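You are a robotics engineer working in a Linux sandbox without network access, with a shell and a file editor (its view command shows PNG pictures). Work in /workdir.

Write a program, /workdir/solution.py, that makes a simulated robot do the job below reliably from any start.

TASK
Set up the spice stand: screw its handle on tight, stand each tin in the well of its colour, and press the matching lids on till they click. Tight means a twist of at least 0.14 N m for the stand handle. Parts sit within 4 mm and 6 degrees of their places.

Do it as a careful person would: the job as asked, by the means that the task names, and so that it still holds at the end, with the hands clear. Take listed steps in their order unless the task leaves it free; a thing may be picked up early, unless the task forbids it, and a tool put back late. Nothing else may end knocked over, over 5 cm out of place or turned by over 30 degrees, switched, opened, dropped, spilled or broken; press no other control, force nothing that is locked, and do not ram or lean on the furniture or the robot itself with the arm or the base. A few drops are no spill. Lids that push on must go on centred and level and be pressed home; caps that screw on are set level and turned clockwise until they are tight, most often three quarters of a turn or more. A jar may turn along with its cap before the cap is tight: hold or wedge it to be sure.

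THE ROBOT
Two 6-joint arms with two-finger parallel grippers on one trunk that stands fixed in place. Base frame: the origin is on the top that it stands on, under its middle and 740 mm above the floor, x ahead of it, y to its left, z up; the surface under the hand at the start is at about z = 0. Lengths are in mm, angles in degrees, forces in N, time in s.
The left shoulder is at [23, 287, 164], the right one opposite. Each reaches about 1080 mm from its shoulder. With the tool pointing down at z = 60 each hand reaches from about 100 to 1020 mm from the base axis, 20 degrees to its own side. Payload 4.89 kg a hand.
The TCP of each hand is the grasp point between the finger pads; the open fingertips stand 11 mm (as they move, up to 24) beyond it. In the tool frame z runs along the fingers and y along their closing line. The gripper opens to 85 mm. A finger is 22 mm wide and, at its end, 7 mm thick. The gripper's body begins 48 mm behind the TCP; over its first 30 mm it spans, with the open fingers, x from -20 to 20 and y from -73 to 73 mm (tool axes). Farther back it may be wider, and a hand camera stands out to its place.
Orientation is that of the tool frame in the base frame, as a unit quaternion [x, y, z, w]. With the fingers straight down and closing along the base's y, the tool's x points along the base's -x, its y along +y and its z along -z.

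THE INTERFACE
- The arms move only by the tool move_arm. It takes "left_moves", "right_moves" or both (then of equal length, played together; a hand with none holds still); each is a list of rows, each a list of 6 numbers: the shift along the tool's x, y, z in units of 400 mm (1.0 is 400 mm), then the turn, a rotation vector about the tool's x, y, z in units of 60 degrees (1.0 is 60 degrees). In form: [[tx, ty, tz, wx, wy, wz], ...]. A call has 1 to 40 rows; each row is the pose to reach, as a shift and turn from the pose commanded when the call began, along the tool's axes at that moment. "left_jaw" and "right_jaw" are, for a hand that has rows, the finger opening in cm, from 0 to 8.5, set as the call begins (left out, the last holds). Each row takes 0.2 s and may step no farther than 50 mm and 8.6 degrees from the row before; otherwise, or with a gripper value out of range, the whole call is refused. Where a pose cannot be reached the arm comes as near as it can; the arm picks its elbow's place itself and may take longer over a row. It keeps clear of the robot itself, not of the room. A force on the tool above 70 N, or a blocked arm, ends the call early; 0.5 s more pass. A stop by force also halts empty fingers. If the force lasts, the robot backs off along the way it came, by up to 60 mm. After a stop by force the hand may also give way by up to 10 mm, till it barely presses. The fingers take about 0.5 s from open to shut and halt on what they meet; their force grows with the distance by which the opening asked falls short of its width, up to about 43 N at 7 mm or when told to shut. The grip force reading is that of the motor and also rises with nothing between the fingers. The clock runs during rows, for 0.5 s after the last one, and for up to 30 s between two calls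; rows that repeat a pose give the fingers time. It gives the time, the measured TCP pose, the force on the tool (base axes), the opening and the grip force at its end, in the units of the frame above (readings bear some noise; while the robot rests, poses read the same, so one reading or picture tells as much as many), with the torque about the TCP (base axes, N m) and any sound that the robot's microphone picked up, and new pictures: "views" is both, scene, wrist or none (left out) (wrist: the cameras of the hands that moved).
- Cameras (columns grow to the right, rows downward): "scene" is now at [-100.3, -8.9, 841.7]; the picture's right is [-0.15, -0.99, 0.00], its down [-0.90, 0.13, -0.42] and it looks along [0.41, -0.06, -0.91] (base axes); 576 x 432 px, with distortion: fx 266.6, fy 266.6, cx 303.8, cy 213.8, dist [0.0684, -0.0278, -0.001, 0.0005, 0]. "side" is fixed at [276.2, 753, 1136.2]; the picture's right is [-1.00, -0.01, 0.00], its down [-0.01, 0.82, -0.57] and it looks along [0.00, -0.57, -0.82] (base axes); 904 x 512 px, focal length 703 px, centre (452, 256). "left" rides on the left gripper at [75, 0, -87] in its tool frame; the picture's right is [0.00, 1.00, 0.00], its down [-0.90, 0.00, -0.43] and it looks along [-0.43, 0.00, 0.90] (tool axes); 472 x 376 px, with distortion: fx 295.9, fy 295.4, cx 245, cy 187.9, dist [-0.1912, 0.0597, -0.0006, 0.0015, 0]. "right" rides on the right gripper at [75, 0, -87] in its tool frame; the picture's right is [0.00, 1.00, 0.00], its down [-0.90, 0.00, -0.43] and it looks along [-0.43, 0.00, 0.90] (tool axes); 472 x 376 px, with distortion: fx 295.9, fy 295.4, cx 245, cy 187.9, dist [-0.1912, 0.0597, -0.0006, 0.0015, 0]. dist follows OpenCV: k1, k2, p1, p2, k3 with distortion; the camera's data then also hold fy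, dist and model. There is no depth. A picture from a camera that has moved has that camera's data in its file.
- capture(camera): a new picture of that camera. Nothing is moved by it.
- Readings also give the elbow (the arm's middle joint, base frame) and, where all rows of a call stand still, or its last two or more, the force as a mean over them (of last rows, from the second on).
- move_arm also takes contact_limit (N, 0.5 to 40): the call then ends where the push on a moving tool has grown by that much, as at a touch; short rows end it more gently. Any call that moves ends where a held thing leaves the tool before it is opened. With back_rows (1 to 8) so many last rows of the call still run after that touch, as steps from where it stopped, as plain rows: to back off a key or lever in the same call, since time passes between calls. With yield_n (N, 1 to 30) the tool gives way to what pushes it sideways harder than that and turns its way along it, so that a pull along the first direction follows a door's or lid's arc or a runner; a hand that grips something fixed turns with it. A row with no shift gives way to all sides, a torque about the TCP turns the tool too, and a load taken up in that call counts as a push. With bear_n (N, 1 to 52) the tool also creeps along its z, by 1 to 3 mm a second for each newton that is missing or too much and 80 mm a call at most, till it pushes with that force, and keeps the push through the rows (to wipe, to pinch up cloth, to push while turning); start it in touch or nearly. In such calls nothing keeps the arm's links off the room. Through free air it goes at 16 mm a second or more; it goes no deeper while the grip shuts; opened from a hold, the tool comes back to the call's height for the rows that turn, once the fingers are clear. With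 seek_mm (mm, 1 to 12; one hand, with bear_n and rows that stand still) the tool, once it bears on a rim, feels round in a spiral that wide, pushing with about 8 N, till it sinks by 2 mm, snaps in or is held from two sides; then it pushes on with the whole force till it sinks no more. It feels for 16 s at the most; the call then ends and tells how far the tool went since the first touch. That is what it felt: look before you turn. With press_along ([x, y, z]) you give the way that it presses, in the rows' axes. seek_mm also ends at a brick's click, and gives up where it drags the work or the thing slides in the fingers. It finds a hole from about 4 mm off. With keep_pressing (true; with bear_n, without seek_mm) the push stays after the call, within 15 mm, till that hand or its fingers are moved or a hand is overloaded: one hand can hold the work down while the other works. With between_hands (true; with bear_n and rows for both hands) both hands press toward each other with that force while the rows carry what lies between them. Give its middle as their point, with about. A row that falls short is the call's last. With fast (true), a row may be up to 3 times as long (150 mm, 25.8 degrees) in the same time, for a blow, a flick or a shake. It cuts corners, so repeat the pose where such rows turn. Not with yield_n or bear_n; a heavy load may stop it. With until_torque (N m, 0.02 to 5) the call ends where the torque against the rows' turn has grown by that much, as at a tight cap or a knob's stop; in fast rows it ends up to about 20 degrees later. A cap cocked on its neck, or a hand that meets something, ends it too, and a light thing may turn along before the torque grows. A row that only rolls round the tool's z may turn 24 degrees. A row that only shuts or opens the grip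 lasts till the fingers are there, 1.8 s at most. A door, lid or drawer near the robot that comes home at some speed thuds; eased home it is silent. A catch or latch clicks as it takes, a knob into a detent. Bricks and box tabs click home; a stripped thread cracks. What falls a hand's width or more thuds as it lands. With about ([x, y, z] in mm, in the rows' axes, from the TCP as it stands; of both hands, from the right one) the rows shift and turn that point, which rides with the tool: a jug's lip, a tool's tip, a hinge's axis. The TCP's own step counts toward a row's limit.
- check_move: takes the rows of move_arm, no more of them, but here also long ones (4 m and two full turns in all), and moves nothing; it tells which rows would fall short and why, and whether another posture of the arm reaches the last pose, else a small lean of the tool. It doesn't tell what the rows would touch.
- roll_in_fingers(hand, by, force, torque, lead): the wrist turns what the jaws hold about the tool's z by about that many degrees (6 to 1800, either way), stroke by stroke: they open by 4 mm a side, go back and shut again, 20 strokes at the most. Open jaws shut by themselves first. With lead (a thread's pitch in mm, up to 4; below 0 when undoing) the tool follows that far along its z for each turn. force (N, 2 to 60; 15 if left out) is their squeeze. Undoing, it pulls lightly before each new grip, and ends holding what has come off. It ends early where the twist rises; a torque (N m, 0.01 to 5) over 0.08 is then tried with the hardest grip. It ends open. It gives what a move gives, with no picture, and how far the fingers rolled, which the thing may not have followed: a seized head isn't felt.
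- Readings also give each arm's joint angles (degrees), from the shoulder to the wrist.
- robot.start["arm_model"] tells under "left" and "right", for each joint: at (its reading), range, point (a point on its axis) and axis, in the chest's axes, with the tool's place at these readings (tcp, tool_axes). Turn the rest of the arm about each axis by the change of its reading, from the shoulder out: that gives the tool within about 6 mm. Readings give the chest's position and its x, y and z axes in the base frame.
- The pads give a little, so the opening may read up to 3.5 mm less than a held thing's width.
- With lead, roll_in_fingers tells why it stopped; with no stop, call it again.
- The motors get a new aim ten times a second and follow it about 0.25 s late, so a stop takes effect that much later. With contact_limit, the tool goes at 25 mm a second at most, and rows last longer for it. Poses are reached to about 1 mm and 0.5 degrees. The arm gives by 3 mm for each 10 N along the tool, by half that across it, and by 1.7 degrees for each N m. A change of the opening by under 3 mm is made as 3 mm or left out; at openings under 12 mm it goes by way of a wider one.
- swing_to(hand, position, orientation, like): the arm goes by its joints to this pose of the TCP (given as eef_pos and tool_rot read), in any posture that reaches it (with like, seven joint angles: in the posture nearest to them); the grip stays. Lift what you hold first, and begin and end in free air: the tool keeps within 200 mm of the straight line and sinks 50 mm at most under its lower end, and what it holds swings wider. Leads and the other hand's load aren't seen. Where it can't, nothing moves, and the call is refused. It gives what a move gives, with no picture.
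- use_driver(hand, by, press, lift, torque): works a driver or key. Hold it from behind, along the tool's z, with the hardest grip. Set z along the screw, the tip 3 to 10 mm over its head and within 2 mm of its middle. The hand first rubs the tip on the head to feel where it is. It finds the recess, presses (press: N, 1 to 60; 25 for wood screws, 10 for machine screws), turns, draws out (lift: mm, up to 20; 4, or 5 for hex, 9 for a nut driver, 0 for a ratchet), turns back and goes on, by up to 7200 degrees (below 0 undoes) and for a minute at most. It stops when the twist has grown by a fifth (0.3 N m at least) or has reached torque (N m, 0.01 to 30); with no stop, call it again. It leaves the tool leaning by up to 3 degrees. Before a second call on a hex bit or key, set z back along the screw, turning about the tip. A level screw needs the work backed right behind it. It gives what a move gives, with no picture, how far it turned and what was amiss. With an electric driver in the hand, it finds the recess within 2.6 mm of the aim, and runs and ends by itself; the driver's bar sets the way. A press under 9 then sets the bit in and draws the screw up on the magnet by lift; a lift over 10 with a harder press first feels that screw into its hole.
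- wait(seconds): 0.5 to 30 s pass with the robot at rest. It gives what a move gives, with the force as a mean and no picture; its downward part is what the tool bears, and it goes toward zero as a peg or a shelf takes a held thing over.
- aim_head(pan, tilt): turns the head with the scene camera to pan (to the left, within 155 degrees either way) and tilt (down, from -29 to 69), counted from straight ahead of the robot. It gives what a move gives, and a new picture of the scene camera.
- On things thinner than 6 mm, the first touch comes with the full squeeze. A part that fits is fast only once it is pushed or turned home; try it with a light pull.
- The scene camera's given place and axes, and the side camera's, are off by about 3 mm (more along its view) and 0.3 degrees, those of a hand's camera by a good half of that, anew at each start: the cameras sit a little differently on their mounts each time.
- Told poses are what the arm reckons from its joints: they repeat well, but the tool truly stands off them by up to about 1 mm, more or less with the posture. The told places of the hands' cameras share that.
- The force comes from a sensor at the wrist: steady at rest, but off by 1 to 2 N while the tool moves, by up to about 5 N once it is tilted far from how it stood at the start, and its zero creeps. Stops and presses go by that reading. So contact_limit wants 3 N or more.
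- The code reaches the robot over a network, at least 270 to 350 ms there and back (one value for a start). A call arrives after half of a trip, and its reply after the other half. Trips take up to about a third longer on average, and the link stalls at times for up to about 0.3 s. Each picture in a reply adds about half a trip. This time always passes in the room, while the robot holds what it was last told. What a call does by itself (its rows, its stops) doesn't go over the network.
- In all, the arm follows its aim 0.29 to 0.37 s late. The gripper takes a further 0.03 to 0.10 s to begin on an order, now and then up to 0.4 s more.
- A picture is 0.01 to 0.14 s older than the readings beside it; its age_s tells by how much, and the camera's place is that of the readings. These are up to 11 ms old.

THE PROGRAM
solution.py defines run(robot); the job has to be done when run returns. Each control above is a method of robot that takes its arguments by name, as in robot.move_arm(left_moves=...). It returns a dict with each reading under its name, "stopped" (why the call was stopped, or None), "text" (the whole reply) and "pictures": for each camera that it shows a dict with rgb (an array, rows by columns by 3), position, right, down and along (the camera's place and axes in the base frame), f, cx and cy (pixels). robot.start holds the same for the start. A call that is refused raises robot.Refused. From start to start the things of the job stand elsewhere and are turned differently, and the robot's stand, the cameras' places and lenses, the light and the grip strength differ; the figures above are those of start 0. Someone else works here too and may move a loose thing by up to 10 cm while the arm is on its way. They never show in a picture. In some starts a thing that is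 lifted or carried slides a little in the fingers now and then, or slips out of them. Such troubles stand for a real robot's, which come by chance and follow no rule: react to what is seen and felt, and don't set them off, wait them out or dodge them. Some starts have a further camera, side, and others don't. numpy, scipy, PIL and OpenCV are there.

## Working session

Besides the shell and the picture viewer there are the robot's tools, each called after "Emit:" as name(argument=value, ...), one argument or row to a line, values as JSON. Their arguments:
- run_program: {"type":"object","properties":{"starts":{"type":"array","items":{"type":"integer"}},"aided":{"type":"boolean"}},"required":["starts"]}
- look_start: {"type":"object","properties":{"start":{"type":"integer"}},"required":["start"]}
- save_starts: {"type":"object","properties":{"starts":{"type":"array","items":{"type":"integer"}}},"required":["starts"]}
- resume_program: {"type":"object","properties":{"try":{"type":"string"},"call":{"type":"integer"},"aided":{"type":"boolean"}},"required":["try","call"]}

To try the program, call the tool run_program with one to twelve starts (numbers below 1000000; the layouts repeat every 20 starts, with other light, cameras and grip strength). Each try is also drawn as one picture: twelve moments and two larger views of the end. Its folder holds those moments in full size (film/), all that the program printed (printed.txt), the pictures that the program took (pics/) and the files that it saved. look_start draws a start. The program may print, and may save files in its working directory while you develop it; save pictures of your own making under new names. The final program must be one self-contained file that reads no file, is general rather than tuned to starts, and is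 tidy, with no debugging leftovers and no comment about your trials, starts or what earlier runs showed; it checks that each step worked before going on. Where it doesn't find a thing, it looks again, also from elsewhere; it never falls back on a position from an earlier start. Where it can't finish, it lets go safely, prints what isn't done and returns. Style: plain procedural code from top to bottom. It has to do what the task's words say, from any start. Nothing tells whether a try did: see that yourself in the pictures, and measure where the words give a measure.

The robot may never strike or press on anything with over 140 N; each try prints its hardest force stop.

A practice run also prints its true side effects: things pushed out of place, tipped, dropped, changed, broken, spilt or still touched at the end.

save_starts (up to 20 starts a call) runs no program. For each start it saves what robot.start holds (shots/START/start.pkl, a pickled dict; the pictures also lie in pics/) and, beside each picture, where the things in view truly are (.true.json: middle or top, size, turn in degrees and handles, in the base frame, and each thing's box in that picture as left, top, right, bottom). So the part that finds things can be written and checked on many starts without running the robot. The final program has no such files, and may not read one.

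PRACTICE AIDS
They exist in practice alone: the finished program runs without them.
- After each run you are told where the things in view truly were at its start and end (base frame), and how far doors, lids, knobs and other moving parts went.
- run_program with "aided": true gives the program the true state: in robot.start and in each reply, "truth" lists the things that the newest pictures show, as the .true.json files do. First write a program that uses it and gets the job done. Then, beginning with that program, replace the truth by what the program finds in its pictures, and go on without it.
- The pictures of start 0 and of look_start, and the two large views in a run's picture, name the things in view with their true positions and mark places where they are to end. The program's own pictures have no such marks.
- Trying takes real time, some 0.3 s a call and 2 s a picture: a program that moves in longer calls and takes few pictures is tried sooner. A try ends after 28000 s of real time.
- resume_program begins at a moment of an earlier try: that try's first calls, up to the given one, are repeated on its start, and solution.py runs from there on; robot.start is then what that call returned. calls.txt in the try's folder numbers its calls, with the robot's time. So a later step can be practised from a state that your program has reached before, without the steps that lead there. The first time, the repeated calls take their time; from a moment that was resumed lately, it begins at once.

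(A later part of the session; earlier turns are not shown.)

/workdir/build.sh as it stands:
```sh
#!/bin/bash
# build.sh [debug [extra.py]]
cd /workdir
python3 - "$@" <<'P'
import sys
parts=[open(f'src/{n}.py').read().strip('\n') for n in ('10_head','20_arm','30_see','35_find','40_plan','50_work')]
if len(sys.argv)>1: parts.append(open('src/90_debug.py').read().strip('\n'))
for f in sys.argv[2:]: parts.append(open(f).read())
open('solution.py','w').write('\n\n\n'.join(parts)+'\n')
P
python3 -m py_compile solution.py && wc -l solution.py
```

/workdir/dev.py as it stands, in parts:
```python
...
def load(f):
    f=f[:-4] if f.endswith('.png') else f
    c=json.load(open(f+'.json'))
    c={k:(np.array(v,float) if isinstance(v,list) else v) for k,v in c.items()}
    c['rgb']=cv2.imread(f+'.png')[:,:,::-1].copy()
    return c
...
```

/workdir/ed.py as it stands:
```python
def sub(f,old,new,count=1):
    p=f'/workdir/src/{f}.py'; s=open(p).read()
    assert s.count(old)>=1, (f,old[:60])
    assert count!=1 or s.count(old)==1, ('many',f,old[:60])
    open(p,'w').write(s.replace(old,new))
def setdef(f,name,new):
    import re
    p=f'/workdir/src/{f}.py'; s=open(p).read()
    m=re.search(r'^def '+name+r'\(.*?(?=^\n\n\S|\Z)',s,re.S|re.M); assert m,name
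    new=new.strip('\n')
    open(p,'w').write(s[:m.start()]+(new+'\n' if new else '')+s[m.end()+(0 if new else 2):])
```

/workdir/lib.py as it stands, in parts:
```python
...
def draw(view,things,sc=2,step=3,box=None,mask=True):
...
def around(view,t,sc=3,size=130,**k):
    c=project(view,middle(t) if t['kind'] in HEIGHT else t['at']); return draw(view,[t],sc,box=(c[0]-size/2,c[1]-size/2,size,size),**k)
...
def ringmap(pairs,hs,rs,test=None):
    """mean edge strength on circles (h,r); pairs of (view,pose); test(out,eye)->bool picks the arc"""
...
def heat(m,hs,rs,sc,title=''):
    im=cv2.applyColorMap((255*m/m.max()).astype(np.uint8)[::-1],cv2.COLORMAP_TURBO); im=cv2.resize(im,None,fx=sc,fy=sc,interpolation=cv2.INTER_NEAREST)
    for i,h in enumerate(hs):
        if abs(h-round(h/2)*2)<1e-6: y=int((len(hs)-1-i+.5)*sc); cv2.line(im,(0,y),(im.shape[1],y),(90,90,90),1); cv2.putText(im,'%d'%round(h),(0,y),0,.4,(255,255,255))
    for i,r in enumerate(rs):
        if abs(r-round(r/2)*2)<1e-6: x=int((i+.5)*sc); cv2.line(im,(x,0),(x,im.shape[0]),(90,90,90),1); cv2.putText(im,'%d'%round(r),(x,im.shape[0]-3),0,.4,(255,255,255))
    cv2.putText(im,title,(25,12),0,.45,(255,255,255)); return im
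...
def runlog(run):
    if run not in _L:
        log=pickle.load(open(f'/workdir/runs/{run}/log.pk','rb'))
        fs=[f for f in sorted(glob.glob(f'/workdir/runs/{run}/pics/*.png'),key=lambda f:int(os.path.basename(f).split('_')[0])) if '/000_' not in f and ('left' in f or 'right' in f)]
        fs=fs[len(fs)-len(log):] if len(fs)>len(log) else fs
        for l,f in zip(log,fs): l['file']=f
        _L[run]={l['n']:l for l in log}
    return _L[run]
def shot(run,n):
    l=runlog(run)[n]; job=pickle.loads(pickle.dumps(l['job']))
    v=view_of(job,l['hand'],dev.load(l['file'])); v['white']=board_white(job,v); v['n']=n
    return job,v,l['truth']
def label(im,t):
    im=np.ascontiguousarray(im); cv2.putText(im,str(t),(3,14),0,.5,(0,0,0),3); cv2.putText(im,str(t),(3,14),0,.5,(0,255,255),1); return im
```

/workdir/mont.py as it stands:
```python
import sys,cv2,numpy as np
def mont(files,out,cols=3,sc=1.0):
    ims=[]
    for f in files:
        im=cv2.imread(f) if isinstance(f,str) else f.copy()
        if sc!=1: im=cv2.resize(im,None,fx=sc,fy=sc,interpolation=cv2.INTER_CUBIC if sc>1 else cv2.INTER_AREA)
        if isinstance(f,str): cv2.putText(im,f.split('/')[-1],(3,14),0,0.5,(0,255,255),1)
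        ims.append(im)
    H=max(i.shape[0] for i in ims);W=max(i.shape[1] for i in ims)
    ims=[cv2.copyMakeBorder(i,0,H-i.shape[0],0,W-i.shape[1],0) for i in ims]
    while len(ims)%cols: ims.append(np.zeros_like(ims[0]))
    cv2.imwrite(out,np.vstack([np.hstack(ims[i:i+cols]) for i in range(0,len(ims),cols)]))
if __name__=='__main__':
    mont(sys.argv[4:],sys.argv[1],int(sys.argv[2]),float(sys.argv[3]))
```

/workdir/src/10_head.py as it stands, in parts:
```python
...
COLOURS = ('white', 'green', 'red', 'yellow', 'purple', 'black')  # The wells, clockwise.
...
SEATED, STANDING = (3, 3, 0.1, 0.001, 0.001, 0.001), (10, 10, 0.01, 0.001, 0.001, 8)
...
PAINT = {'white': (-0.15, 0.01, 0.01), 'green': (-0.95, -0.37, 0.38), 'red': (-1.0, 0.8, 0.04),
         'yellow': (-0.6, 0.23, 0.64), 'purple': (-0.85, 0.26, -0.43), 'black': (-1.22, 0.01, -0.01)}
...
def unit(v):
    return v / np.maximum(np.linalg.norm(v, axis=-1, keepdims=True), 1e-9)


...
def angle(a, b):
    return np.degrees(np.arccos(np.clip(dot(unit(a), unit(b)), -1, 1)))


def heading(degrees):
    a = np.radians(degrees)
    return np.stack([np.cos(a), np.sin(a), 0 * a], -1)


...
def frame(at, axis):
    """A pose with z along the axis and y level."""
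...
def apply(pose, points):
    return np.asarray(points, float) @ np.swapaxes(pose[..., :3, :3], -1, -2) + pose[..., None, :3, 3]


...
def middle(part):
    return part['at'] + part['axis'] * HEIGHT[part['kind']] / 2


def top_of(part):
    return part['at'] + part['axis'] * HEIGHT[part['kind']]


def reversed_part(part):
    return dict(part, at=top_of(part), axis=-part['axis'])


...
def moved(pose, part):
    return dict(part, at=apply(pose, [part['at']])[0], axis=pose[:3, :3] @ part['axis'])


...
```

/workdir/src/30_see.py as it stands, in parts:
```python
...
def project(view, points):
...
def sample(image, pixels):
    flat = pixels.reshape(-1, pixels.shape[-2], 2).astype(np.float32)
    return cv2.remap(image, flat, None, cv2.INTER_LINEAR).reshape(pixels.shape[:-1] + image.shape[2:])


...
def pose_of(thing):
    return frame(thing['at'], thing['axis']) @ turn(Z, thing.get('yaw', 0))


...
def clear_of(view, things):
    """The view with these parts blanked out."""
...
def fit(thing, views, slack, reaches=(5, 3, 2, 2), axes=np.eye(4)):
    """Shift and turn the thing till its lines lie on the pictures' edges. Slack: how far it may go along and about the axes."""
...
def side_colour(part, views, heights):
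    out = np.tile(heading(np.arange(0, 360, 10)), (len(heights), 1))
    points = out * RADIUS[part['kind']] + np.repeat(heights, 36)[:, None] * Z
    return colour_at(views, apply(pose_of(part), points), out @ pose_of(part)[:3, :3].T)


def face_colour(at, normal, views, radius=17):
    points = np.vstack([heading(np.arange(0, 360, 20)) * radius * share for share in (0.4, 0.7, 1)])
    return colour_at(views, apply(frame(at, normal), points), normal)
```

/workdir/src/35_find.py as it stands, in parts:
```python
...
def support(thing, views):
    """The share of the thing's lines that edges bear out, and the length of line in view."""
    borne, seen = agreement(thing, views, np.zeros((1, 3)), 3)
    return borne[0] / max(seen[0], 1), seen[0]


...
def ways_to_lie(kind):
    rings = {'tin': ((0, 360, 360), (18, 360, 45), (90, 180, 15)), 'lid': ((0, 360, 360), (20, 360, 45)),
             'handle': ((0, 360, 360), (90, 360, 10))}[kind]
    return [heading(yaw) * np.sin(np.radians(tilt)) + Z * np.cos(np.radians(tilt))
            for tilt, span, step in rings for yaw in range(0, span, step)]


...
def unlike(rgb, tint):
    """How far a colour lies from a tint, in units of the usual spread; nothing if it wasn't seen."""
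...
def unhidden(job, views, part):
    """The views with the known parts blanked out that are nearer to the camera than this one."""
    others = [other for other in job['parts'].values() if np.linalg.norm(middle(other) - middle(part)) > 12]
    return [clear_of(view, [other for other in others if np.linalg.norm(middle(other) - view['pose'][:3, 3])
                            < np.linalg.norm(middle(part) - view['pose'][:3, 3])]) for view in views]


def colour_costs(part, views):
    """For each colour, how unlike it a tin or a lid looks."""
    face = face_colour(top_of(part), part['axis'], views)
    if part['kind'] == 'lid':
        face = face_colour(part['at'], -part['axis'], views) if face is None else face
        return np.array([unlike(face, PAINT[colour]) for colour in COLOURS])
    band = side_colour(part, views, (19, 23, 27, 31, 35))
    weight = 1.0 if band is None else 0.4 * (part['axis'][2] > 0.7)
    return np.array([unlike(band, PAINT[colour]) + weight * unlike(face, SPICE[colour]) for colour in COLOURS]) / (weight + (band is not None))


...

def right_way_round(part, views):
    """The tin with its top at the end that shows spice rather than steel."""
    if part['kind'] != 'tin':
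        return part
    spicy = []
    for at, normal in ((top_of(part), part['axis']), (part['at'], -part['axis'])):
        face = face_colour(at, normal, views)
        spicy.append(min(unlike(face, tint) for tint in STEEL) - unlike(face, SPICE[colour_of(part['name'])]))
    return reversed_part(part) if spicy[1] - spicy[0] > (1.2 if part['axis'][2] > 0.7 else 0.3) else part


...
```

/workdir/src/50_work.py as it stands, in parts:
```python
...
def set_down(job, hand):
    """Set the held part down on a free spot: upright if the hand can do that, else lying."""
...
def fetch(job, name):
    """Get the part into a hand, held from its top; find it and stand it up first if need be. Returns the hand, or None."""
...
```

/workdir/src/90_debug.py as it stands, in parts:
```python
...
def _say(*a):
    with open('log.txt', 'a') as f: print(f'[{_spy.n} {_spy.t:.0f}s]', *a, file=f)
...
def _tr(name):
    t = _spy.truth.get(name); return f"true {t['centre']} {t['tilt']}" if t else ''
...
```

View /workdir/v/a.png

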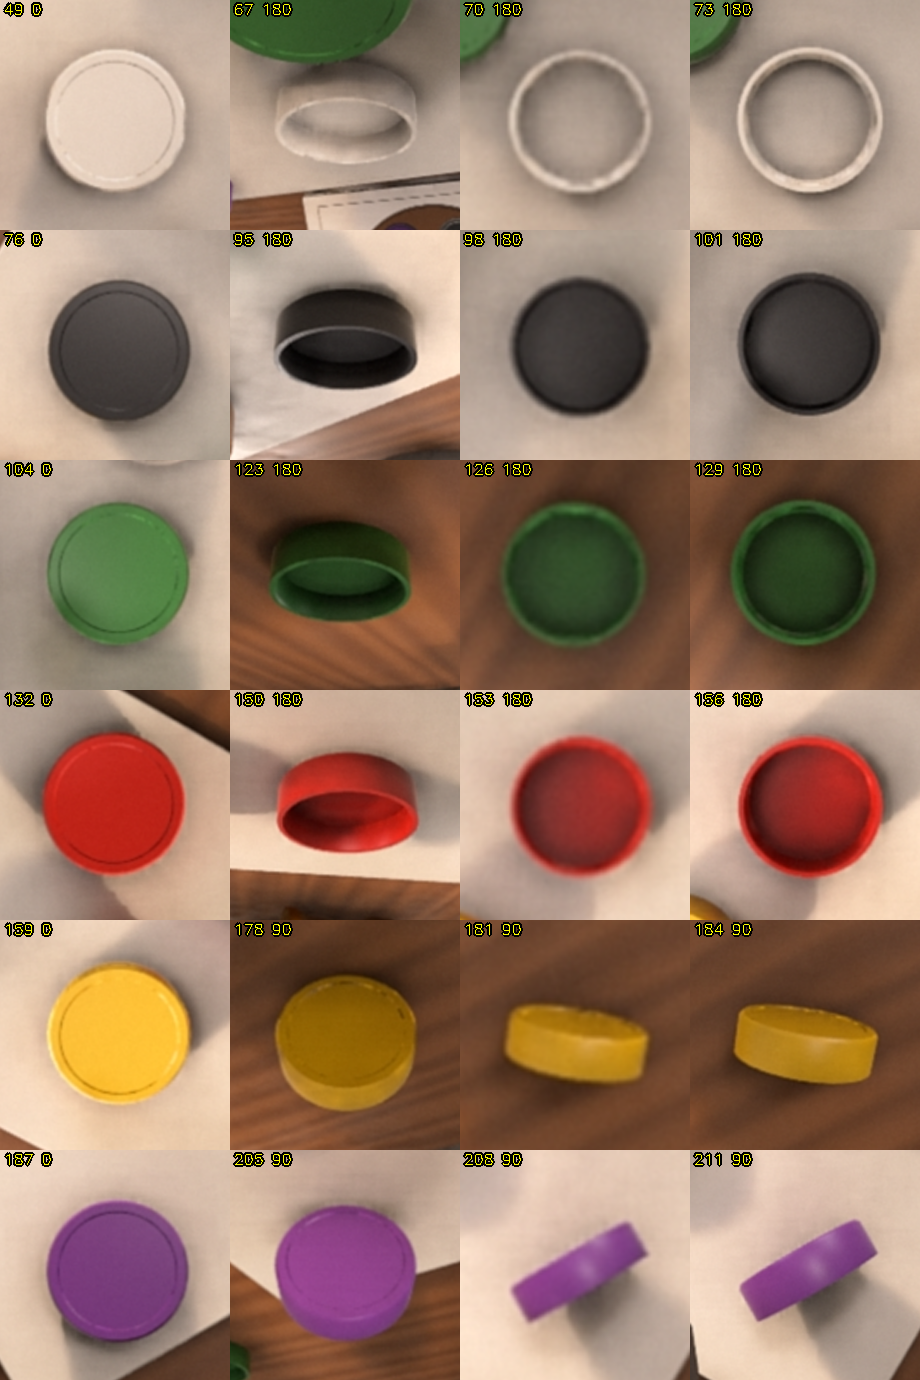

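```bash
cd /workdir && cat > t_g.py <<'E'
exec(open('lib.py').read())
def feats(part,v):
    at,normal=(top_of(part),part['axis']) if part['axis']@(v['pose'][:3,3]-middle(part))>0 else (part['at'],-part['axis'])
    ring=heading(np.arange(0,360,6)); rs=np.array([6,16,19,20.5,22,23,23.7,24.4])
    px=project(v,apply(frame(at,normal),(rs[:,None,None]*ring).reshape(-1,3)).reshape(len(rs),-1,3))
    L=np.log(sample(v['rgb'],px).mean(-1)+8); ok=(sample(v['clear'],px)>0).all(0)
    if ok.sum()<25: return None
    L=L[:,ok]; rim=L[-3:].max(0); inner=L[2:4].mean(0)
    return np.median(rim-inner), np.median(L[-2]-inner), np.median(np.abs(L[0]-inner)), np.mean(np.abs(L[1]-L[1].mean())), angle(normal,v['pose'][:3,3]-at), np.linalg.norm(v['pose'][:3,3]-at)
rows=[]
for run in ('024_start55','024_start42','018_start41','018_start45','018_start50','018_start56','018_start58','018_start54'):
    L=runlog(run)
    for n in sorted(L)[12::1 if '024' in run else 3]:
        job,v,T=shot(run,n)
        for name,t in T.items():
            if not name.endswith('lid') or name==job['held'] or t['centre'][2]>30 or 10<t['tilt']<170: continue
            c=np.array(t['centre'],float); px=project(v,c)
            if not(30<px[0]<440 and 25<px[1]<300) or (c-v['pose'][:3,3])@v['pose'][:3,2]<50 or np.linalg.norm(c-v['pose'][:3,3])>380: continue
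            p={'kind':'lid','name':name,'at':c-7*Z,'axis':Z}
            mine=unhidden(job,[v],p)
            if job['held']: mine=[clear_of(mine[0],[moved(v['tool'],job['load'][v['hand']])])]
            p=fit(p,mine,STANDING); s,seen=support(p,mine)
            if s<.35 or seen<60: continue
            f=feats(p,mine[0])
            if f: rows.append((t['tilt']>90,name.split()[0],s,*f))
pickle.dump(rows,open('v/rows.pk','wb'))
for up in (False,True):
  for near in (True,False):
    for col in COLOURS:
        a=np.array([r[2:] for r in rows if r[0]==up and r[1]==col and (r[-1]<240)==near])
        if len(a): print('open' if up else 'top ','near' if near else 'far ',col.ljust(7),len(a),*[np.percentile(a[:,k],[0,5,50,95,100]).round(2).tolist() for k in (1,2,3)])
E
OMP_NUM_THREADS=1 python3 t_g.py
```

```text
top  near white   9 [0.01, 0.01, 0.01, 0.04, 0.04] [-0.01, -0.01, 0.01, 0.02, 0.02] [0.01, 0.01, 0.03, 0.05, 0.05]
top  near green   36 [-0.04, 0.05, 0.12, 0.22, 0.27] [-0.1, -0.02, 0.04, 0.07, 0.1] [0.02, 0.03, 0.04, 0.13, 0.18]
top  near red     9 [0.03, 0.03, 0.08, 0.13, 0.14] [-0.03, -0.02, 0.01, 0.04, 0.05] [0.01, 0.01, 0.03, 0.06, 0.07]
top  near yellow  36 [-0.01, 0.02, 0.06, 0.11, 0.13] [-0.02, 0.0, 0.03, 0.07, 0.08] [0.01, 0.02, 0.04, 0.09, 0.1]
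top  near purple  23 [0.02, 0.02, 0.06, 0.17, 0.18] [-0.01, -0.01, 0.02, 0.06, 0.06] [0.02, 0.02, 0.04, 0.06, 0.11]
top  near black   16 [0.02, 0.05, 0.21, 0.54, 0.55] [-0.05, -0.02, 0.04, 0.19, 0.21] [0.04, 0.04, 0.07, 0.12, 0.13]
top  far  white   16 [-0.01, -0.01, 0.01, 0.03, 0.04] [-0.03, -0.03, -0.01, 0.01, 0.01] [0.0, 0.01, 0.02, 0.04, 0.05]
top  far  green   17 [0.03, 0.03, 0.1, 0.22, 0.28] [-0.04, -0.02, 0.03, 0.08, 0.08] [0.01, 0.01, 0.03, 0.05, 0.05]
top  far  red     10 [-0.01, -0.01, 0.1, 0.16, 0.16] [-0.06, -0.05, 0.03, 0.05, 0.05] [0.01, 0.01, 0.03, 0.04, 0.05]
top  far  yellow  12 [-0.02, -0.01, 0.04, 0.13, 0.14] [-0.07, -0.05, 0.01, 0.09, 0.09] [0.02, 0.02, 0.03, 0.04, 0.04]
top  far  purple  19 [-0.04, -0.02, 0.0, 0.19, 0.19] [-0.07, -0.07, -0.02, 0.06, 0.09] [0.01, 0.02, 0.02, 0.08, 0.1]
top  far  black   10 [0.1, 0.13, 0.39, 0.53, 0.58] [0.01, 0.02, 0.1, 0.25, 0.26] [0.02, 0.02, 0.04, 0.07, 0.08]
open near white   14 [0.09, 0.18, 0.38, 0.55, 0.74] [0.05, 0.09, 0.27, 0.45, 0.6] [0.11, 0.12, 0.21, 0.42, 0.48]
open near green   6 [0.08, 0.15, 0.55, 0.76, 0.79] [-0.04, 0.01, 0.43, 0.67, 0.73] [0.07, 0.09, 0.25, 0.59, 0.62]
open near red     9 [0.27, 0.29, 0.72, 1.1, 1.12] [0.13, 0.15, 0.48, 0.89, 0.91] [0.12, 0.12, 0.33, 0.46, 0.47]
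open near black   10 [0.2, 0.2, 1.21, 1.53, 1.59] [0.05, 0.1, 0.93, 1.2, 1.23] [0.17, 0.2, 0.42, 0.86, 0.95]
open far  white   13 [0.08, 0.09, 0.24, 0.42, 0.43] [0.05, 0.05, 0.16, 0.29, 0.31] [0.1, 0.1, 0.14, 0.33, 0.36]
open far  green   5 [0.26, 0.29, 0.54, 0.56, 0.56] [0.21, 0.24, 0.36, 0.41, 0.41] [0.21, 0.21, 0.22, 0.33, 0.34]
open far  red     4 [0.45, 0.47, 0.58, 1.06, 1.14] [0.33, 0.34, 0.4, 0.86, 0.94] [0.14, 0.15, 0.24, 0.27, 0.27]
open far  yellow  1 [0.29, 0.29, 0.29, 0.29, 0.29] [0.24, 0.24, 0.24, 0.24, 0.24] [0.08, 0.08, 0.08, 0.08, 0.08]
open far  black   16 [0.14, 0.32, 1.04, 1.41, 1.41] [0.08, 0.08, 0.91, 1.15, 1.17] [0.12, 0.15, 0.33, 0.6, 0.61]
```

```bash
cd /workdir && python3 - <<'E'
s=open('t_g.py').read()
a=s.index("    ring=heading"); b=s.index("rows=[]")
s=s[:a]+'''    ring=heading(np.arange(0,360,6)); rs=np.array([4,11,16,19,24.2]); P=rs[:,None,None]*ring
    px=project(v,apply(frame(at,normal),P.reshape(-1,3)).reshape(len(rs),-1,3))
    L=np.log(sample(v['rgb'],px).max(-1)+50); ok=(sample(v['clear'],px)>0).all(0)
    if ok.sum()<25: return None
    L=L[:,ok]; A=np.c_[P[:4,ok,:2].reshape(-1,2),np.ones(4*ok.sum())]; res=L[:4].ravel()-A@np.linalg.lstsq(A,L[:4].ravel())[0]
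    return np.median(L[-1]-L[-2]), 10*np.abs(res).mean(), np.median(L[-1]-L[-2])+5*np.abs(res).mean(), 0, angle(normal,v['pose'][:3,3]-at), np.linalg.norm(v['pose'][:3,3]-at)
'''+s[b:]
open('t_g.py','w').write(s)
E
OMP_NUM_THREADS=1 python3 t_g.py
```

```text
top  near white   9 [-0.07, -0.07, -0.04, -0.01, -0.0] [0.01, 0.02, 0.04, 0.43, 0.52] [-0.05, -0.04, -0.0, 0.16, 0.21]
top  near green   36 [-0.17, -0.08, -0.0, 0.04, 0.05] [0.04, 0.05, 0.07, 0.28, 0.37] [-0.04, -0.03, 0.04, 0.13, 0.19]
top  near red     9 [-0.12, -0.11, -0.07, -0.02, -0.0] [0.03, 0.03, 0.05, 0.32, 0.37] [-0.09, -0.09, -0.03, 0.09, 0.11]
top  near yellow  36 [-0.09, -0.07, -0.03, -0.01, -0.01] [0.01, 0.02, 0.05, 0.19, 0.38] [-0.08, -0.05, -0.0, 0.06, 0.15]
top  near purple  23 [-0.07, -0.07, 0.01, 0.08, 0.1] [0.04, 0.05, 0.09, 0.15, 0.18] [-0.02, -0.01, 0.05, 0.13, 0.14]
top  near black   16 [-0.05, -0.01, 0.1, 0.26, 0.26] [0.04, 0.06, 0.11, 0.25, 0.36] [-0.01, 0.03, 0.17, 0.31, 0.31]
top  far  white   16 [-0.09, -0.07, -0.05, -0.02, -0.01] [0.01, 0.02, 0.05, 0.1, 0.12] [-0.08, -0.05, -0.01, 0.01, 0.02]
top  far  green   17 [-0.14, -0.14, -0.0, 0.04, 0.06] [0.04, 0.04, 0.06, 0.11, 0.11] [-0.12, -0.11, 0.03, 0.09, 0.09]
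top  far  red     10 [-0.13, -0.13, -0.06, -0.02, -0.01] [0.03, 0.03, 0.07, 0.11, 0.12] [-0.08, -0.08, -0.03, 0.02, 0.04]
top  far  yellow  12 [-0.11, -0.11, -0.05, -0.02, -0.01] [0.02, 0.02, 0.05, 0.07, 0.08] [-0.1, -0.09, -0.03, 0.02, 0.02]
top  far  purple  19 [-0.13, -0.12, -0.01, 0.11, 0.11] [0.03, 0.04, 0.09, 0.21, 0.28] [-0.11, -0.08, 0.05, 0.16, 0.17]
top  far  black   10 [-0.0, 0.02, 0.21, 0.29, 0.29] [0.06, 0.06, 0.07, 0.09, 0.1] [0.05, 0.06, 0.25, 0.32, 0.32]
open near white   14 [0.05, 0.1, 0.26, 0.37, 0.48] [0.76, 0.76, 0.94, 1.2, 1.4] [0.45, 0.49, 0.75, 0.95, 1.03]
open near green   6 [0.05, 0.08, 0.33, 0.45, 0.47] [0.46, 0.49, 0.92, 1.34, 1.44] [0.34, 0.4, 0.73, 1.0, 1.0]
open near red     9 [0.11, 0.12, 0.46, 0.61, 0.62] [0.72, 0.73, 0.98, 1.42, 1.53] [0.55, 0.58, 0.96, 1.12, 1.13]
open near black   10 [0.08, 0.1, 0.53, 0.75, 0.75] [0.49, 0.53, 1.1, 1.5, 1.65] [0.37, 0.37, 1.07, 1.37, 1.39]
open far  white   13 [0.04, 0.05, 0.16, 0.26, 0.26] [0.6, 0.61, 0.69, 0.93, 0.99] [0.4, 0.4, 0.48, 0.72, 0.76]
open far  green   5 [0.15, 0.16, 0.27, 0.35, 0.36] [0.63, 0.63, 0.65, 0.86, 0.89] [0.47, 0.49, 0.63, 0.71, 0.71]
open far  red     4 [0.33, 0.34, 0.37, 0.58, 0.61] [0.72, 0.74, 0.85, 0.91, 0.92] [0.74, 0.75, 0.77, 1.03, 1.07]
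open far  yellow  1 [0.09, 0.09, 0.09, 0.09, 0.09] [0.71, 0.71, 0.71, 0.71, 0.71] [0.45, 0.45, 0.45, 0.45, 0.45]
open far  black   16 [0.1, 0.17, 0.61, 0.78, 0.82] [0.29, 0.33, 0.93, 1.29, 1.73] [0.24, 0.34, 1.09, 1.39, 1.54]
```

```bash
cd /workdir && sed -i 's/return np.median(L\[-1\]-L\[-2\]), 10\*np.abs(res).mean(), np.median(L\[-1\]-L\[-2\])+5\*np.abs(res).mean(), 0/return np.median(L[-1]-L[-2]), 10*np.median(np.abs(res)), .5*np.median(L[-1]-L[-2])+10*np.median(np.abs(res)), 0/; s/else 3\]/else 1]/' t_g.py && OMP_NUM_THREADS=1 python3 t_g.py | awk '{print $1,$2,$3,$4, $10,$11,$12,$13,$14,$15,$16,$17,$18,$19}'
```

```text
top near white 20 [0.01, 0.02, 0.07, 0.4, 0.55] [-0.0, -0.0, 0.05, 0.39, 0.53]
top near green 63 [0.03, 0.04, 0.07, 0.31, 0.53] [0.01, 0.02, 0.08, 0.29, 0.52]
top near red 21 [0.03, 0.03, 0.08, 0.32, 0.57] [-0.03, -0.02, 0.04, 0.28, 0.52]
top near yellow 53 [0.01, 0.02, 0.04, 0.26, 0.47] [-0.02, -0.01, 0.04, 0.24, 0.44]
top near purple 32 [0.03, 0.05, 0.09, 0.19, 0.23] [0.02, 0.04, 0.1, 0.18, 0.22]
top near black 33 [0.04, 0.05, 0.11, 0.57, 0.63] [0.04, 0.05, 0.16, 0.67, 0.74]
top far white 40 [0.0, 0.02, 0.04, 0.08, 0.11] [-0.04, -0.02, 0.02, 0.06, 0.09]
top far green 47 [0.03, 0.04, 0.06, 0.1, 0.11] [-0.03, -0.02, 0.08, 0.12, 0.13]
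top far red 15 [0.03, 0.03, 0.06, 0.12, 0.14] [-0.01, -0.0, 0.02, 0.08, 0.08]
top far yellow 17 [0.02, 0.02, 0.04, 0.06, 0.06] [-0.04, -0.03, 0.01, 0.05, 0.05]
top far purple 24 [0.02, 0.03, 0.05, 0.18, 0.25] [-0.04, -0.01, 0.07, 0.22, 0.23]
top far black 27 [0.04, 0.04, 0.06, 0.11, 0.14] [0.05, 0.06, 0.16, 0.22, 0.24]
open near white 14 [0.67, 0.67, 0.79, 1.16, 1.38] [0.76, 0.77, 0.93, 1.3, 1.49]
open near green 6 [0.29, 0.35, 0.94, 1.34, 1.44] [0.48, 0.5, 1.08, 1.51, 1.58]
open near red 9 [0.64, 0.66, 0.94, 1.34, 1.49] [0.78, 0.79, 1.2, 1.48, 1.55]
open near black 10 [0.44, 0.47, 1.04, 1.4, 1.5] [0.5, 0.53, 1.33, 1.61, 1.64]
open far white 13 [0.59, 0.6, 0.67, 0.78, 0.84] [0.69, 0.69, 0.72, 0.9, 0.97]
open far green 5 [0.51, 0.53, 0.66, 0.89, 0.93] [0.58, 0.62, 0.82, 1.02, 1.07]
open far red 4 [0.73, 0.75, 0.85, 0.9, 0.91] [0.92, 0.94, 1.06, 1.13, 1.14]
open far yellow 2 [0.62, 0.62, 0.64, 0.66, 0.67] [0.69, 0.69, 0.7, 0.71, 0.71]
open far black 16 [0.26, 0.32, 0.78, 1.27, 1.77] [0.31, 0.4, 1.05, 1.64, 2.11]
```

```bash
cd /workdir && python3 - <<'E'
s=open('t_g.py').read()
s=s.replace("            if f: rows.append","""            if f and ((t['tilt']<90 and f[2]>.3) or (t['tilt']>90 and f[2]<.62)):
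                h=round(296*36/f[-1]); IM.append(label(cv2.resize(draw(mine[0],[],4,box=(px[0]-h,px[1]-h,2*h,2*h)),(180,180)),f'{n} {f[0]:.2f} {f[1]:.2f}'))
            if f: rows.append""").replace("rows=[]","rows=[];IM=[]")
s+="\nmont(IM,'v/a.png',6)\n"
open('t_g.py','w').write(s)
E
OMP_NUM_THREADS=1 python3 t_g.py >/dev/null
```

```text
(no output)
```

View /workdir/v/a.png

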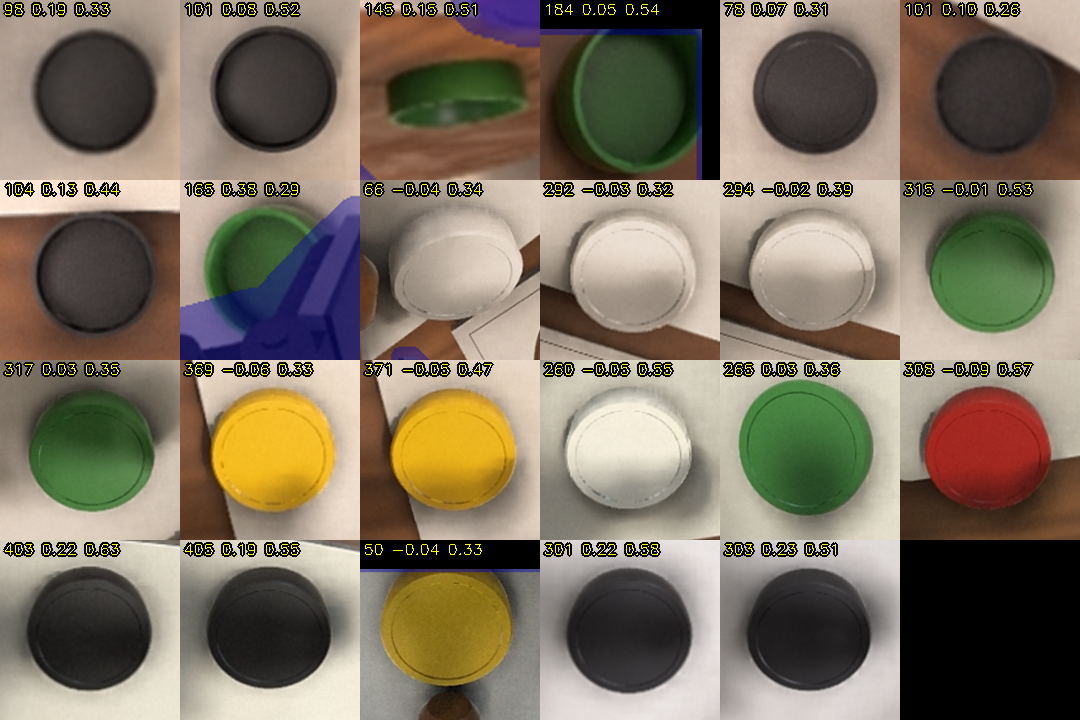

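```bash
cd /workdir && cat > mk_open.py <<'E'
exec(open('lib.py').read())
out=[]
for run in ('024_start55','024_start42','018_start41','018_start45','018_start50','018_start56','018_start58','018_start54'):
    L=runlog(run)
    for n in sorted(L)[12:]:
        job,v,T=shot(run,n)
        for name,t in T.items():
            if not name.endswith('lid') or name==job['held'] or t['centre'][2]>30 or 10<t['tilt']<170: continue
            c=np.array(t['centre'],float); px=project(v,c)
            if not(30<px[0]<440 and 25<px[1]<300) or (c-v['pose'][:3,3])@v['pose'][:3,2]<50 or np.linalg.norm(c-v['pose'][:3,3])>260: continue
            p={'kind':'lid','name':name,'at':c-7*Z,'axis':Z}
            mine=unhidden(job,[v],p)
            if job['held']: mine=[clear_of(mine[0],[moved(v['tool'],job['load'][v['hand']])])]
            p=fit(p,mine,STANDING); s,seen=support(p,mine)
            if s<.35 or seen<130: continue
            out.append((t['tilt']>90,name.split()[0],p,mine[0],run,n))
pickle.dump(out,open('/tmp/open.pk','wb')); print(len(out))
E
OMP_NUM_THREADS=1 python3 mk_open.py; cat > t_g.py <<'E'
exec(open('lib.py').read())
D=pickle.load(open('/tmp/open.pk','rb'))
hs=np.arange(-2,17,.25); rs=np.arange(16,28,.25); ims=[]
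for op in (True,False):
    pr=[(v,pose_of(p)) for o,c,p,v,*_ in D if o==op][:60]
    ims.append(heat(ringmap(pr,hs,rs,lambda out,eye: out@unit(eye*[1,1,0])<-.2),hs,rs,9,f'open {op} far side'))
    ims.append(heat(ringmap(pr,hs,rs,lambda out,eye: out@unit(eye*[1,1,0])>.2),hs,rs,9,f'open {op} near side'))
mont(ims,'v/a.png',2)
E
python3 t_g.py
```

```text
280
```

View /workdir/v/a.png

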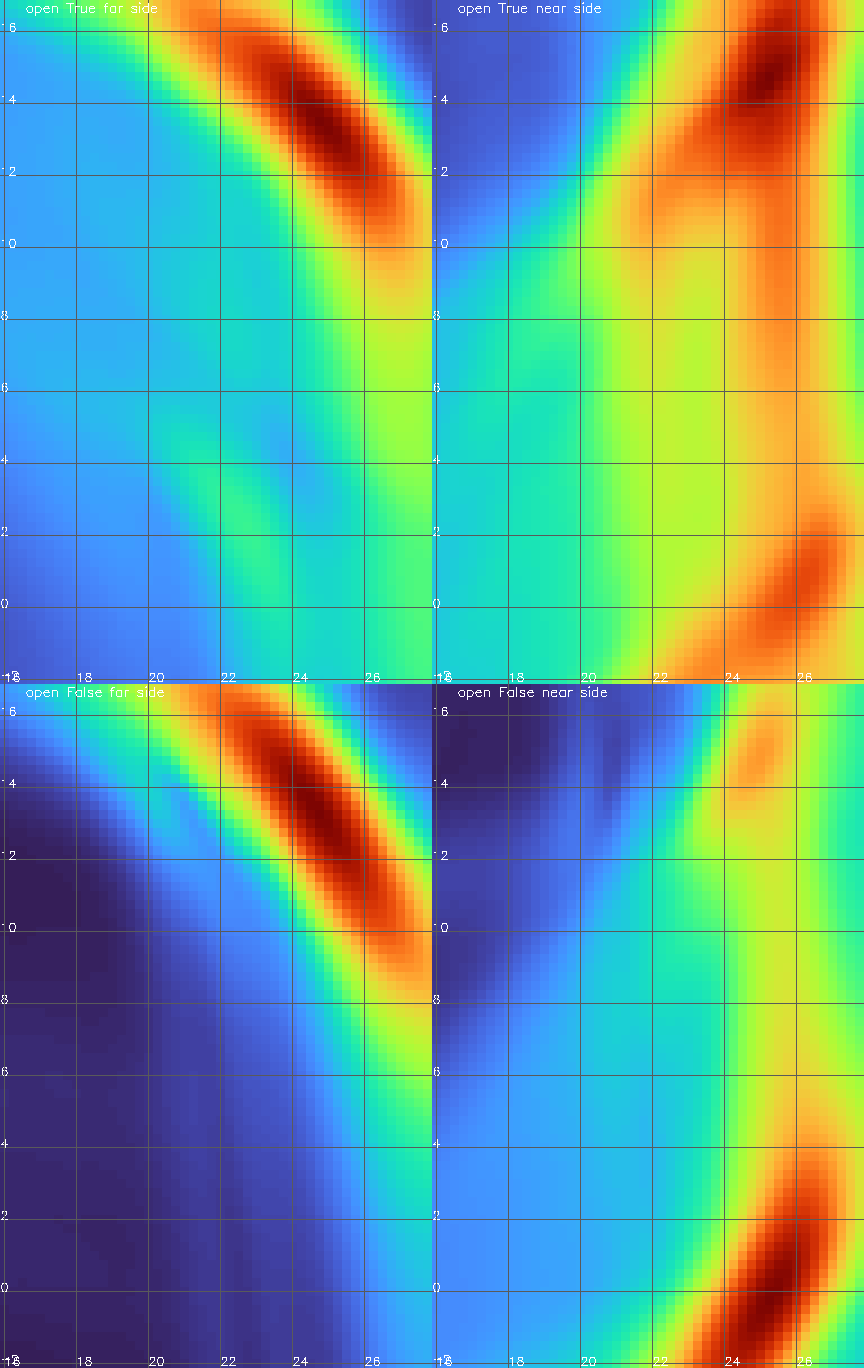

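```bash
cd /workdir && cat > t_g.py <<'E'
exec(open('lib.py').read())
D=pickle.load(open('/tmp/open.pk','rb'))
def feats(part,v):
    pose=pose_of(part); eye=apply(np.linalg.inv(pose),[v['pose'][:3,3]])[0]
    ring=heading(np.arange(0,360,6)); toward=ring@unit(eye*[1,1,0])
    def light(P):
        px=project(v,apply(pose,P))[None]; return np.where(sample(v['clear'],px)[0]>0,np.log(sample(v['rgb'],px)[0].max(-1)+25),np.nan)
    near=ring[toward>.3]; far=ring[toward<-.5]
    rim=np.nanmedian(light(near*24.3+14*Z)-light(near*19+14*Z))
    rim2=np.nanmedian(light(near*24.0+14*Z)-light(near*22.3+14*Z))
    step=np.nanmedian(np.abs(light(far*21+2.5*Z)-light(far*22.4+5.5*Z)))
    return rim,rim2,step,angle(eye,Z)
R=np.array([(o,COLOURS.index(c),*feats(p,v)) for o,c,p,v,*_ in D])
for o in (0,1):
    for k,c in enumerate(COLOURS):
        a=R[(R[:,0]==o)&(R[:,1]==k)&(R[:,-1]>12)&np.isfinite(R).all(1)]
        if len(a): print(o,c.ljust(7),len(a),*[np.percentile(a[:,j],[0,10,50,90,100]).round(2).tolist() for j in (2,3,4)])
print(R[R[:,0]==1].round(2))
E
python3 t_g.py 2>/dev/null
```

```text
0 white   21 [-0.11, -0.07, -0.03, 0.0, 0.01] [-0.08, -0.04, -0.01, 0.0, 0.01] [0.0, 0.0, 0.01, 0.05, 0.06]
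0 green   61 [-0.39, -0.23, -0.09, 0.03, 0.15] [-0.25, -0.16, -0.06, 0.01, 0.11] [0.0, 0.01, 0.01, 0.02, 0.07]
0 red     21 [-0.4, -0.03, 0.02, 0.05, 0.06] [-0.31, -0.03, 0.02, 0.04, 0.05] [0.0, 0.0, 0.01, 0.02, 0.1]
0 yellow  51 [-0.21, -0.17, -0.03, 0.04, 0.06] [-0.14, -0.1, -0.01, 0.02, 0.03] [0.0, 0.0, 0.01, 0.01, 0.04]
0 purple  34 [-0.35, -0.22, 0.01, 0.08, 0.13] [-0.18, -0.13, 0.01, 0.05, 0.08] [0.0, 0.01, 0.01, 0.02, 0.61]
0 black   36 [-0.3, -0.26, 0.01, 0.14, 0.21] [-0.24, -0.16, 0.01, 0.09, 0.15] [0.01, 0.01, 0.01, 0.04, 0.06]
1 white   14 [-0.2, -0.07, 0.05, 0.26, 0.36] [-0.16, -0.14, -0.01, 0.19, 0.38] [0.04, 0.07, 0.18, 0.32, 0.38]
1 green   3 [0.0, 0.03, 0.12, 0.17, 0.18] [0.03, 0.04, 0.1, 0.13, 0.14] [0.1, 0.11, 0.16, 0.31, 0.35]
1 red     8 [0.02, 0.12, 0.23, 0.41, 0.46] [0.03, 0.1, 0.21, 0.43, 0.48] [0.04, 0.06, 0.11, 0.21, 0.28]
1 black   10 [-0.06, 0.09, 0.15, 0.4, 0.45] [-0.12, 0.09, 0.14, 0.26, 0.42] [0.22, 0.25, 0.44, 0.59, 0.73]
[[ 1.000e+00  0.000e+00  6.000e-02  6.000e-02  7.000e-02  5.869e+01]
 [ 1.000e+00  0.000e+00  5.100e-01  3.300e-01  2.500e-01  5.100e-01]
 [ 1.000e+00  0.000e+00 -1.000e-02 -1.400e-01  1.800e-01  5.122e+01]
 [ 1.000e+00  5.000e+00  4.500e-01  4.200e-01  3.900e-01  6.010e+01]
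 [ 1.000e+00  5.000e+00  1.200e-01  2.900e-01  2.000e-01  4.000e-01]
 [ 1.000e+00  0.000e+00  3.600e-01  3.800e-01  1.900e-01  1.931e+01]
 [ 1.000e+00  0.000e+00  5.000e-02  9.000e-02  1.900e-01  2.081e+01]
 [ 1.000e+00  5.000e+00  1.400e-01  1.300e-01  3.800e-01  4.862e+01]
 [ 1.000e+00  5.000e+00  1.300e-01  1.100e-01  3.700e-01  4.691e+01]
 [ 1.000e+00  5.000e+00  1.600e-01  1.500e-01  5.500e-01  3.868e+01]
 [ 1.000e+00  1.000e+00  1.200e-01  1.000e-01  3.500e-01  5.951e+01]
 [ 1.000e+00  1.000e+00  6.100e-01  1.700e-01  2.800e-01  2.900e-01]
 [ 1.000e+00  5.000e+00  4.000e-01  2.400e-01  4.900e-01  4.973e+01]
 [ 1.000e+00  2.000e+00  1.800e-01  1.200e-01  1.600e-01  5.930e+01]
 [ 1.000e+00  2.000e+00  3.900e-01  4.100e-01  7.000e-02  1.354e+01]
 [ 1.000e+00  5.000e+00  1.100e-01  1.100e-01  5.200e-01  3.688e+01]
 [ 1.000e+00  2.000e+00  4.600e-01  4.800e-01  2.800e-01  1.613e+01]
 [ 1.000e+00  5.000e+00 -6.000e-02 -1.200e-01  7.300e-01  2.248e+01]
 [ 1.000e+00  2.000e+00  2.000e-02  3.000e-02  1.000e-01  1.591e+01]
 [ 1.000e+00  5.000e+00  1.400e-01  1.300e-01  5.700e-01  3.777e+01]
 [ 1.000e+00  1.000e+00  0.000e+00  3.000e-02  1.600e-01  3.282e+01]
 [ 1.000e+00  0.000e+00  1.200e-01  7.000e-02  3.000e-01  3.290e+01]
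 [ 1.000e+00  2.000e+00  2.200e-01  1.900e-01  6.000e-02  4.998e+01]
 [ 1.000e+00  0.000e+00  3.000e-02 -1.600e-01  3.800e-01  5.323e+01]
 [ 1.000e+00  2.000e+00  2.400e-01  2.300e-01  4.000e-02  4.386e+01]
 [ 1.000e+00  0.000e+00  5.000e-02 -9.000e-02  3.000e-01  4.632e+01]
 [ 1.000e+00  0.000e+00  3.100e-01  1.700e-01  1.500e-01  4.075e+01]
 [ 1.000e+00  2.000e+00  3.200e-01  3.200e-01  1.100e-01  2.974e+01]
 [ 1.000e+00  0.000e+00  1.400e-01  3.000e-02  3.300e-01  5.995e+01]
 [ 1.000e+00  0.000e+00  1.500e-01 -4.000e-02  8.000e-02  5.700e-01]
 [ 1.000e+00  5.000e+00  3.100e-01  1.500e-01  2.200e-01  5.736e+01]
 [ 1.000e+00  5.000e+00  2.000e-01  2.900e-01  8.000e-02  4.400e-01]
 [ 1.000e+00  0.000e+00  1.400e-01  1.900e-01  1.700e-01  2.857e+01]
 [ 1.000e+00  1.000e+00  1.800e-01  1.400e-01  1.000e-01  5.964e+01]
 [ 1.000e+00  1.000e+00  6.300e-01  4.600e-01  1.600e-01  5.100e-01]
 [ 1.000e+00  5.000e+00  2.400e-01  2.400e-01  2.500e-01  3.688e+01]
 [ 1.000e+00  0.000e+00 -8.000e-02 -6.000e-02  7.000e-02  3.053e+01]
 [ 1.000e+00  0.000e+00 -6.000e-02 -1.100e-01  9.000e-02  4.192e+01]
 [ 1.000e+00  0.000e+00 -6.000e-02 -8.000e-02  8.000e-02  4.345e+01]
 [ 1.000e+00  0.000e+00 -2.000e-01 -1.300e-01  4.000e-02  4.067e+01]
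 [ 1.000e+00  2.000e+00  1.600e-01  1.300e-01  1.800e-01  6.363e+01]
 [ 1.000e+00  2.000e+00  3.300e-01 -5.000e-02  8.000e-02  5.400e-01]]
```

```bash
cd /workdir && cat > t_g.py <<'E'
exec(open('lib.py').read())
D=pickle.load(open('/tmp/open.pk','rb'))
def feats(part,v):
    pose=pose_of(part); eye=apply(np.linalg.inv(pose),[v['pose'][:3,3]])[0]
    ring=heading(np.arange(0,360,6)); toward=ring@unit(eye*[1,1,0])
    def light(P):
        px=project(v,apply(pose,P))[None]; return np.where(sample(v['clear'],px)[0]>0,np.log(sample(v['rgb'],px)[0].max(-1)+25),np.nan)
    near=ring[toward>.3]; far=ring[toward<-.5]
    rim=np.nanmedian(light(near*24.3+14*Z)-light(near*19+14*Z))
    prof=np.array([light(far*r+h*Z) for r,h in ((16,2.5),(18,2.5),(20,2.5),(22,2.5),(22.4,4.5),(22.4,6.5))])
    rng=np.nanmedian(prof.max(0)-prof.min(0))
    step=np.nanmedian(np.abs(light(far*21+2.5*Z)-light(far*22.4+5.5*Z)))
    return rim,rng,step,angle(eye,Z)
R=np.array([(o,COLOURS.index(c),*feats(p,v)) for o,c,p,v,*_ in D]); np.set_printoptions(suppress=True,linewidth=170)
ok=(R[:,-1]>17)&np.isfinite(R).all(1)
for nm,f in (('rng',R[:,3]),('step',R[:,4]),('rng+rim',R[:,3]+.3*R[:,2]),('step+rim',R[:,4]+.3*R[:,2]),('all',(R[:,3]+R[:,4])/2+.3*R[:,2])):
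    print(nm,'closed',np.sort(f[ok&(R[:,0]==0)])[-10:].round(2),'open',np.sort(f[ok&(R[:,0]==1)])[:14].round(2))
f=(R[:,3]+R[:,4])/2+.3*R[:,2]; ims=[]
for k in np.flatnonzero(ok&(((R[:,0]==0)&(f>.09))|((R[:,0]==1)&(f<.17)))):
    ims.append(label(cv2.resize(around(D[k][3],D[k][2],3,120),(220,220)),f'{D[k][4][-2:]} {D[k][5]} {f[k]:.2f}'))
mont(ims,'v/a.png',5)
E
python3 t_g.py 2>/dev/null
```

```text
rng closed [0.13 0.13 0.14 0.15 0.15 0.16 0.16 0.18 0.25 0.78] open [0.18 0.19 0.21 0.24 0.26 0.29 0.32 0.34 0.38 0.41 0.41 0.45 0.47 0.47]
step closed [0.05 0.05 0.05 0.05 0.06 0.06 0.07 0.07 0.1  0.61] open [0.04 0.04 0.06 0.07 0.07 0.08 0.09 0.1  0.11 0.15 0.16 0.16 0.17 0.18]
rng+rim closed [0.13 0.13 0.14 0.14 0.14 0.16 0.16 0.21 0.25 0.68] open [0.2  0.24 0.26 0.31 0.32 0.32 0.35 0.38 0.39 0.39 0.45 0.48 0.48 0.5 ]
step+rim closed [0.05 0.06 0.06 0.06 0.07 0.07 0.07 0.1  0.11 0.51] open [-0.02  0.05  0.06  0.07  0.09  0.12  0.13  0.15  0.16  0.18  0.2   0.21  0.21  0.21]
all closed [0.09 0.09 0.09 0.1  0.1  0.11 0.12 0.16 0.17 0.59] open [0.14 0.18 0.2  0.21 0.23 0.23 0.24 0.26 0.27 0.29 0.3  0.31 0.32 0.34]
```

View /workdir/v/a.png

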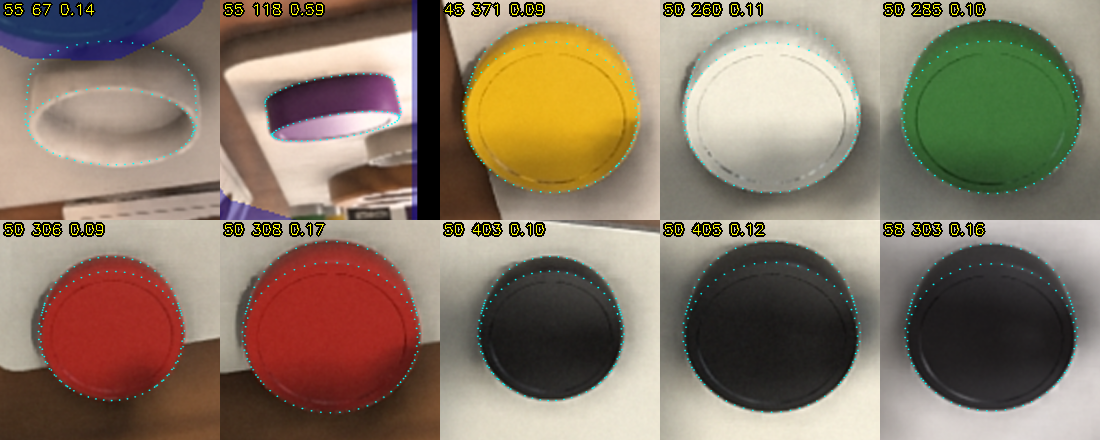

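```bash
cd /workdir && cat > e8.py <<'E'
exec(open('ed.py').read())
sub('35_find',"'lid': ((0, 360, 360), (20, 360, 45)),","'lid': ((0, 360, 360), (20, 360, 45), (90, 180, 15)),")
sub('35_find',"""        face = face_colour(part['at'], -part['axis'], views) if face is None else face
        return np.array([unlike(face, PAINT[colour]) for colour in COLOURS])
""","""        seen = [face, face_colour(part['at'], -part['axis'], views), side_colour(part, views, (3, 6, 9))]
        paint = next((rgb for rgb in seen if rgb is not None), None)
        return np.array([unlike(paint, PAINT[colour]) for colour in COLOURS])
""")
sub('35_find','''def right_way_round(part, views):
    """The tin with its top at the end that shows spice rather than steel."""
    if part['kind'] != 'tin':
        return part
''','''def lid_right_way_round(part, view):
    """The lid with its open side toward the camera if a wall and a floor show inside it, with its top if it looks flat."""
    eye = view['pose'][:3, 3] - middle(part)
    facing = part if part['axis'] @ eye > 0 else reversed_part(part)
    ring, pose = heading(np.arange(0, 360, 6)), pose_of(facing)
    far = ring[ring @ unit(eye @ pose[:3, :3] * [1, 1, 0]) < -0.5]
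    inside = [far * r + Z * h for h, r in ((2.5, 16), (2.5, 18), (2.5, 20), (2.5, 22), (4.5, 22.4), (6.5, 22.4))]
    pixels = project(view, apply(pose, inside))
    light = np.log(sample(view['rgb'], pixels).max(-1) + 25)[:, sample(view['clear'], pixels).all(0)]
    if light.shape[1] < 8 or not 12 < angle(eye, facing['axis']) < 62 or np.linalg.norm(eye) > 280:
        return part
    change = np.median(np.ptp(light, axis=0))
    return reversed_part(facing) if change > 0.27 else facing if change < 0.13 else part


def right_way_round(part, views):
    """The part with its top at the right end: a tin's shows spice rather than steel."""
    if part['kind'] != 'tin':
        return lid_right_way_round(part, views[-1]) if part['kind'] == 'lid' else part
''')
E
python3 e8.py; cat > mkresume.py <<'E'
"""mkresume.py run n body.py -> src/exp_r.py: restores the job as of picture/state n, then runs body's _go(job)"""
import sys,pickle,base64,os,zlib,json
import numpy as np
run,n,body=sys.argv[1],int(sys.argv[2]),sys.argv[3]
f=f'runs/{run}/state_{n}.pk'
job=pickle.load(open(f,'rb'))['job'] if os.path.exists(f) else {l['n']:l for l in pickle.load(open(f'runs/{run}/log.pk','rb'))}[n]['job']
s=base64.b64encode(zlib.compress(pickle.dumps(job))).decode()
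open('src/exp_r.py','w').write(open(body).read()+f'''
def _experiment(robot):
    import base64, zlib
    job = pickle.loads(zlib.decompress(base64.b64decode({s!r})))
    job['robot'] = robot
    job['now'] = robot.start if 'left_eef_pos' in robot.start else robot.wait(seconds=0.5)
    _go(job)
''')
os.system('./build.sh debug src/exp_r.py')
E
cat > src/b1.py <<'E'
def _go(job):
    names = [c + ' lid' for c in COLOURS]
    for name in names: job['last'][name] = middle(job['parts'].pop(name))
    for name in names:
        hand = fetch(job, name); _say('== FETCH', name, hand, _tr(name))
        if hand: set_down(job, hand)
E
python3 mkresume.py 024_start55 211 src/b1.py
```

```text
1852 solution.py
```

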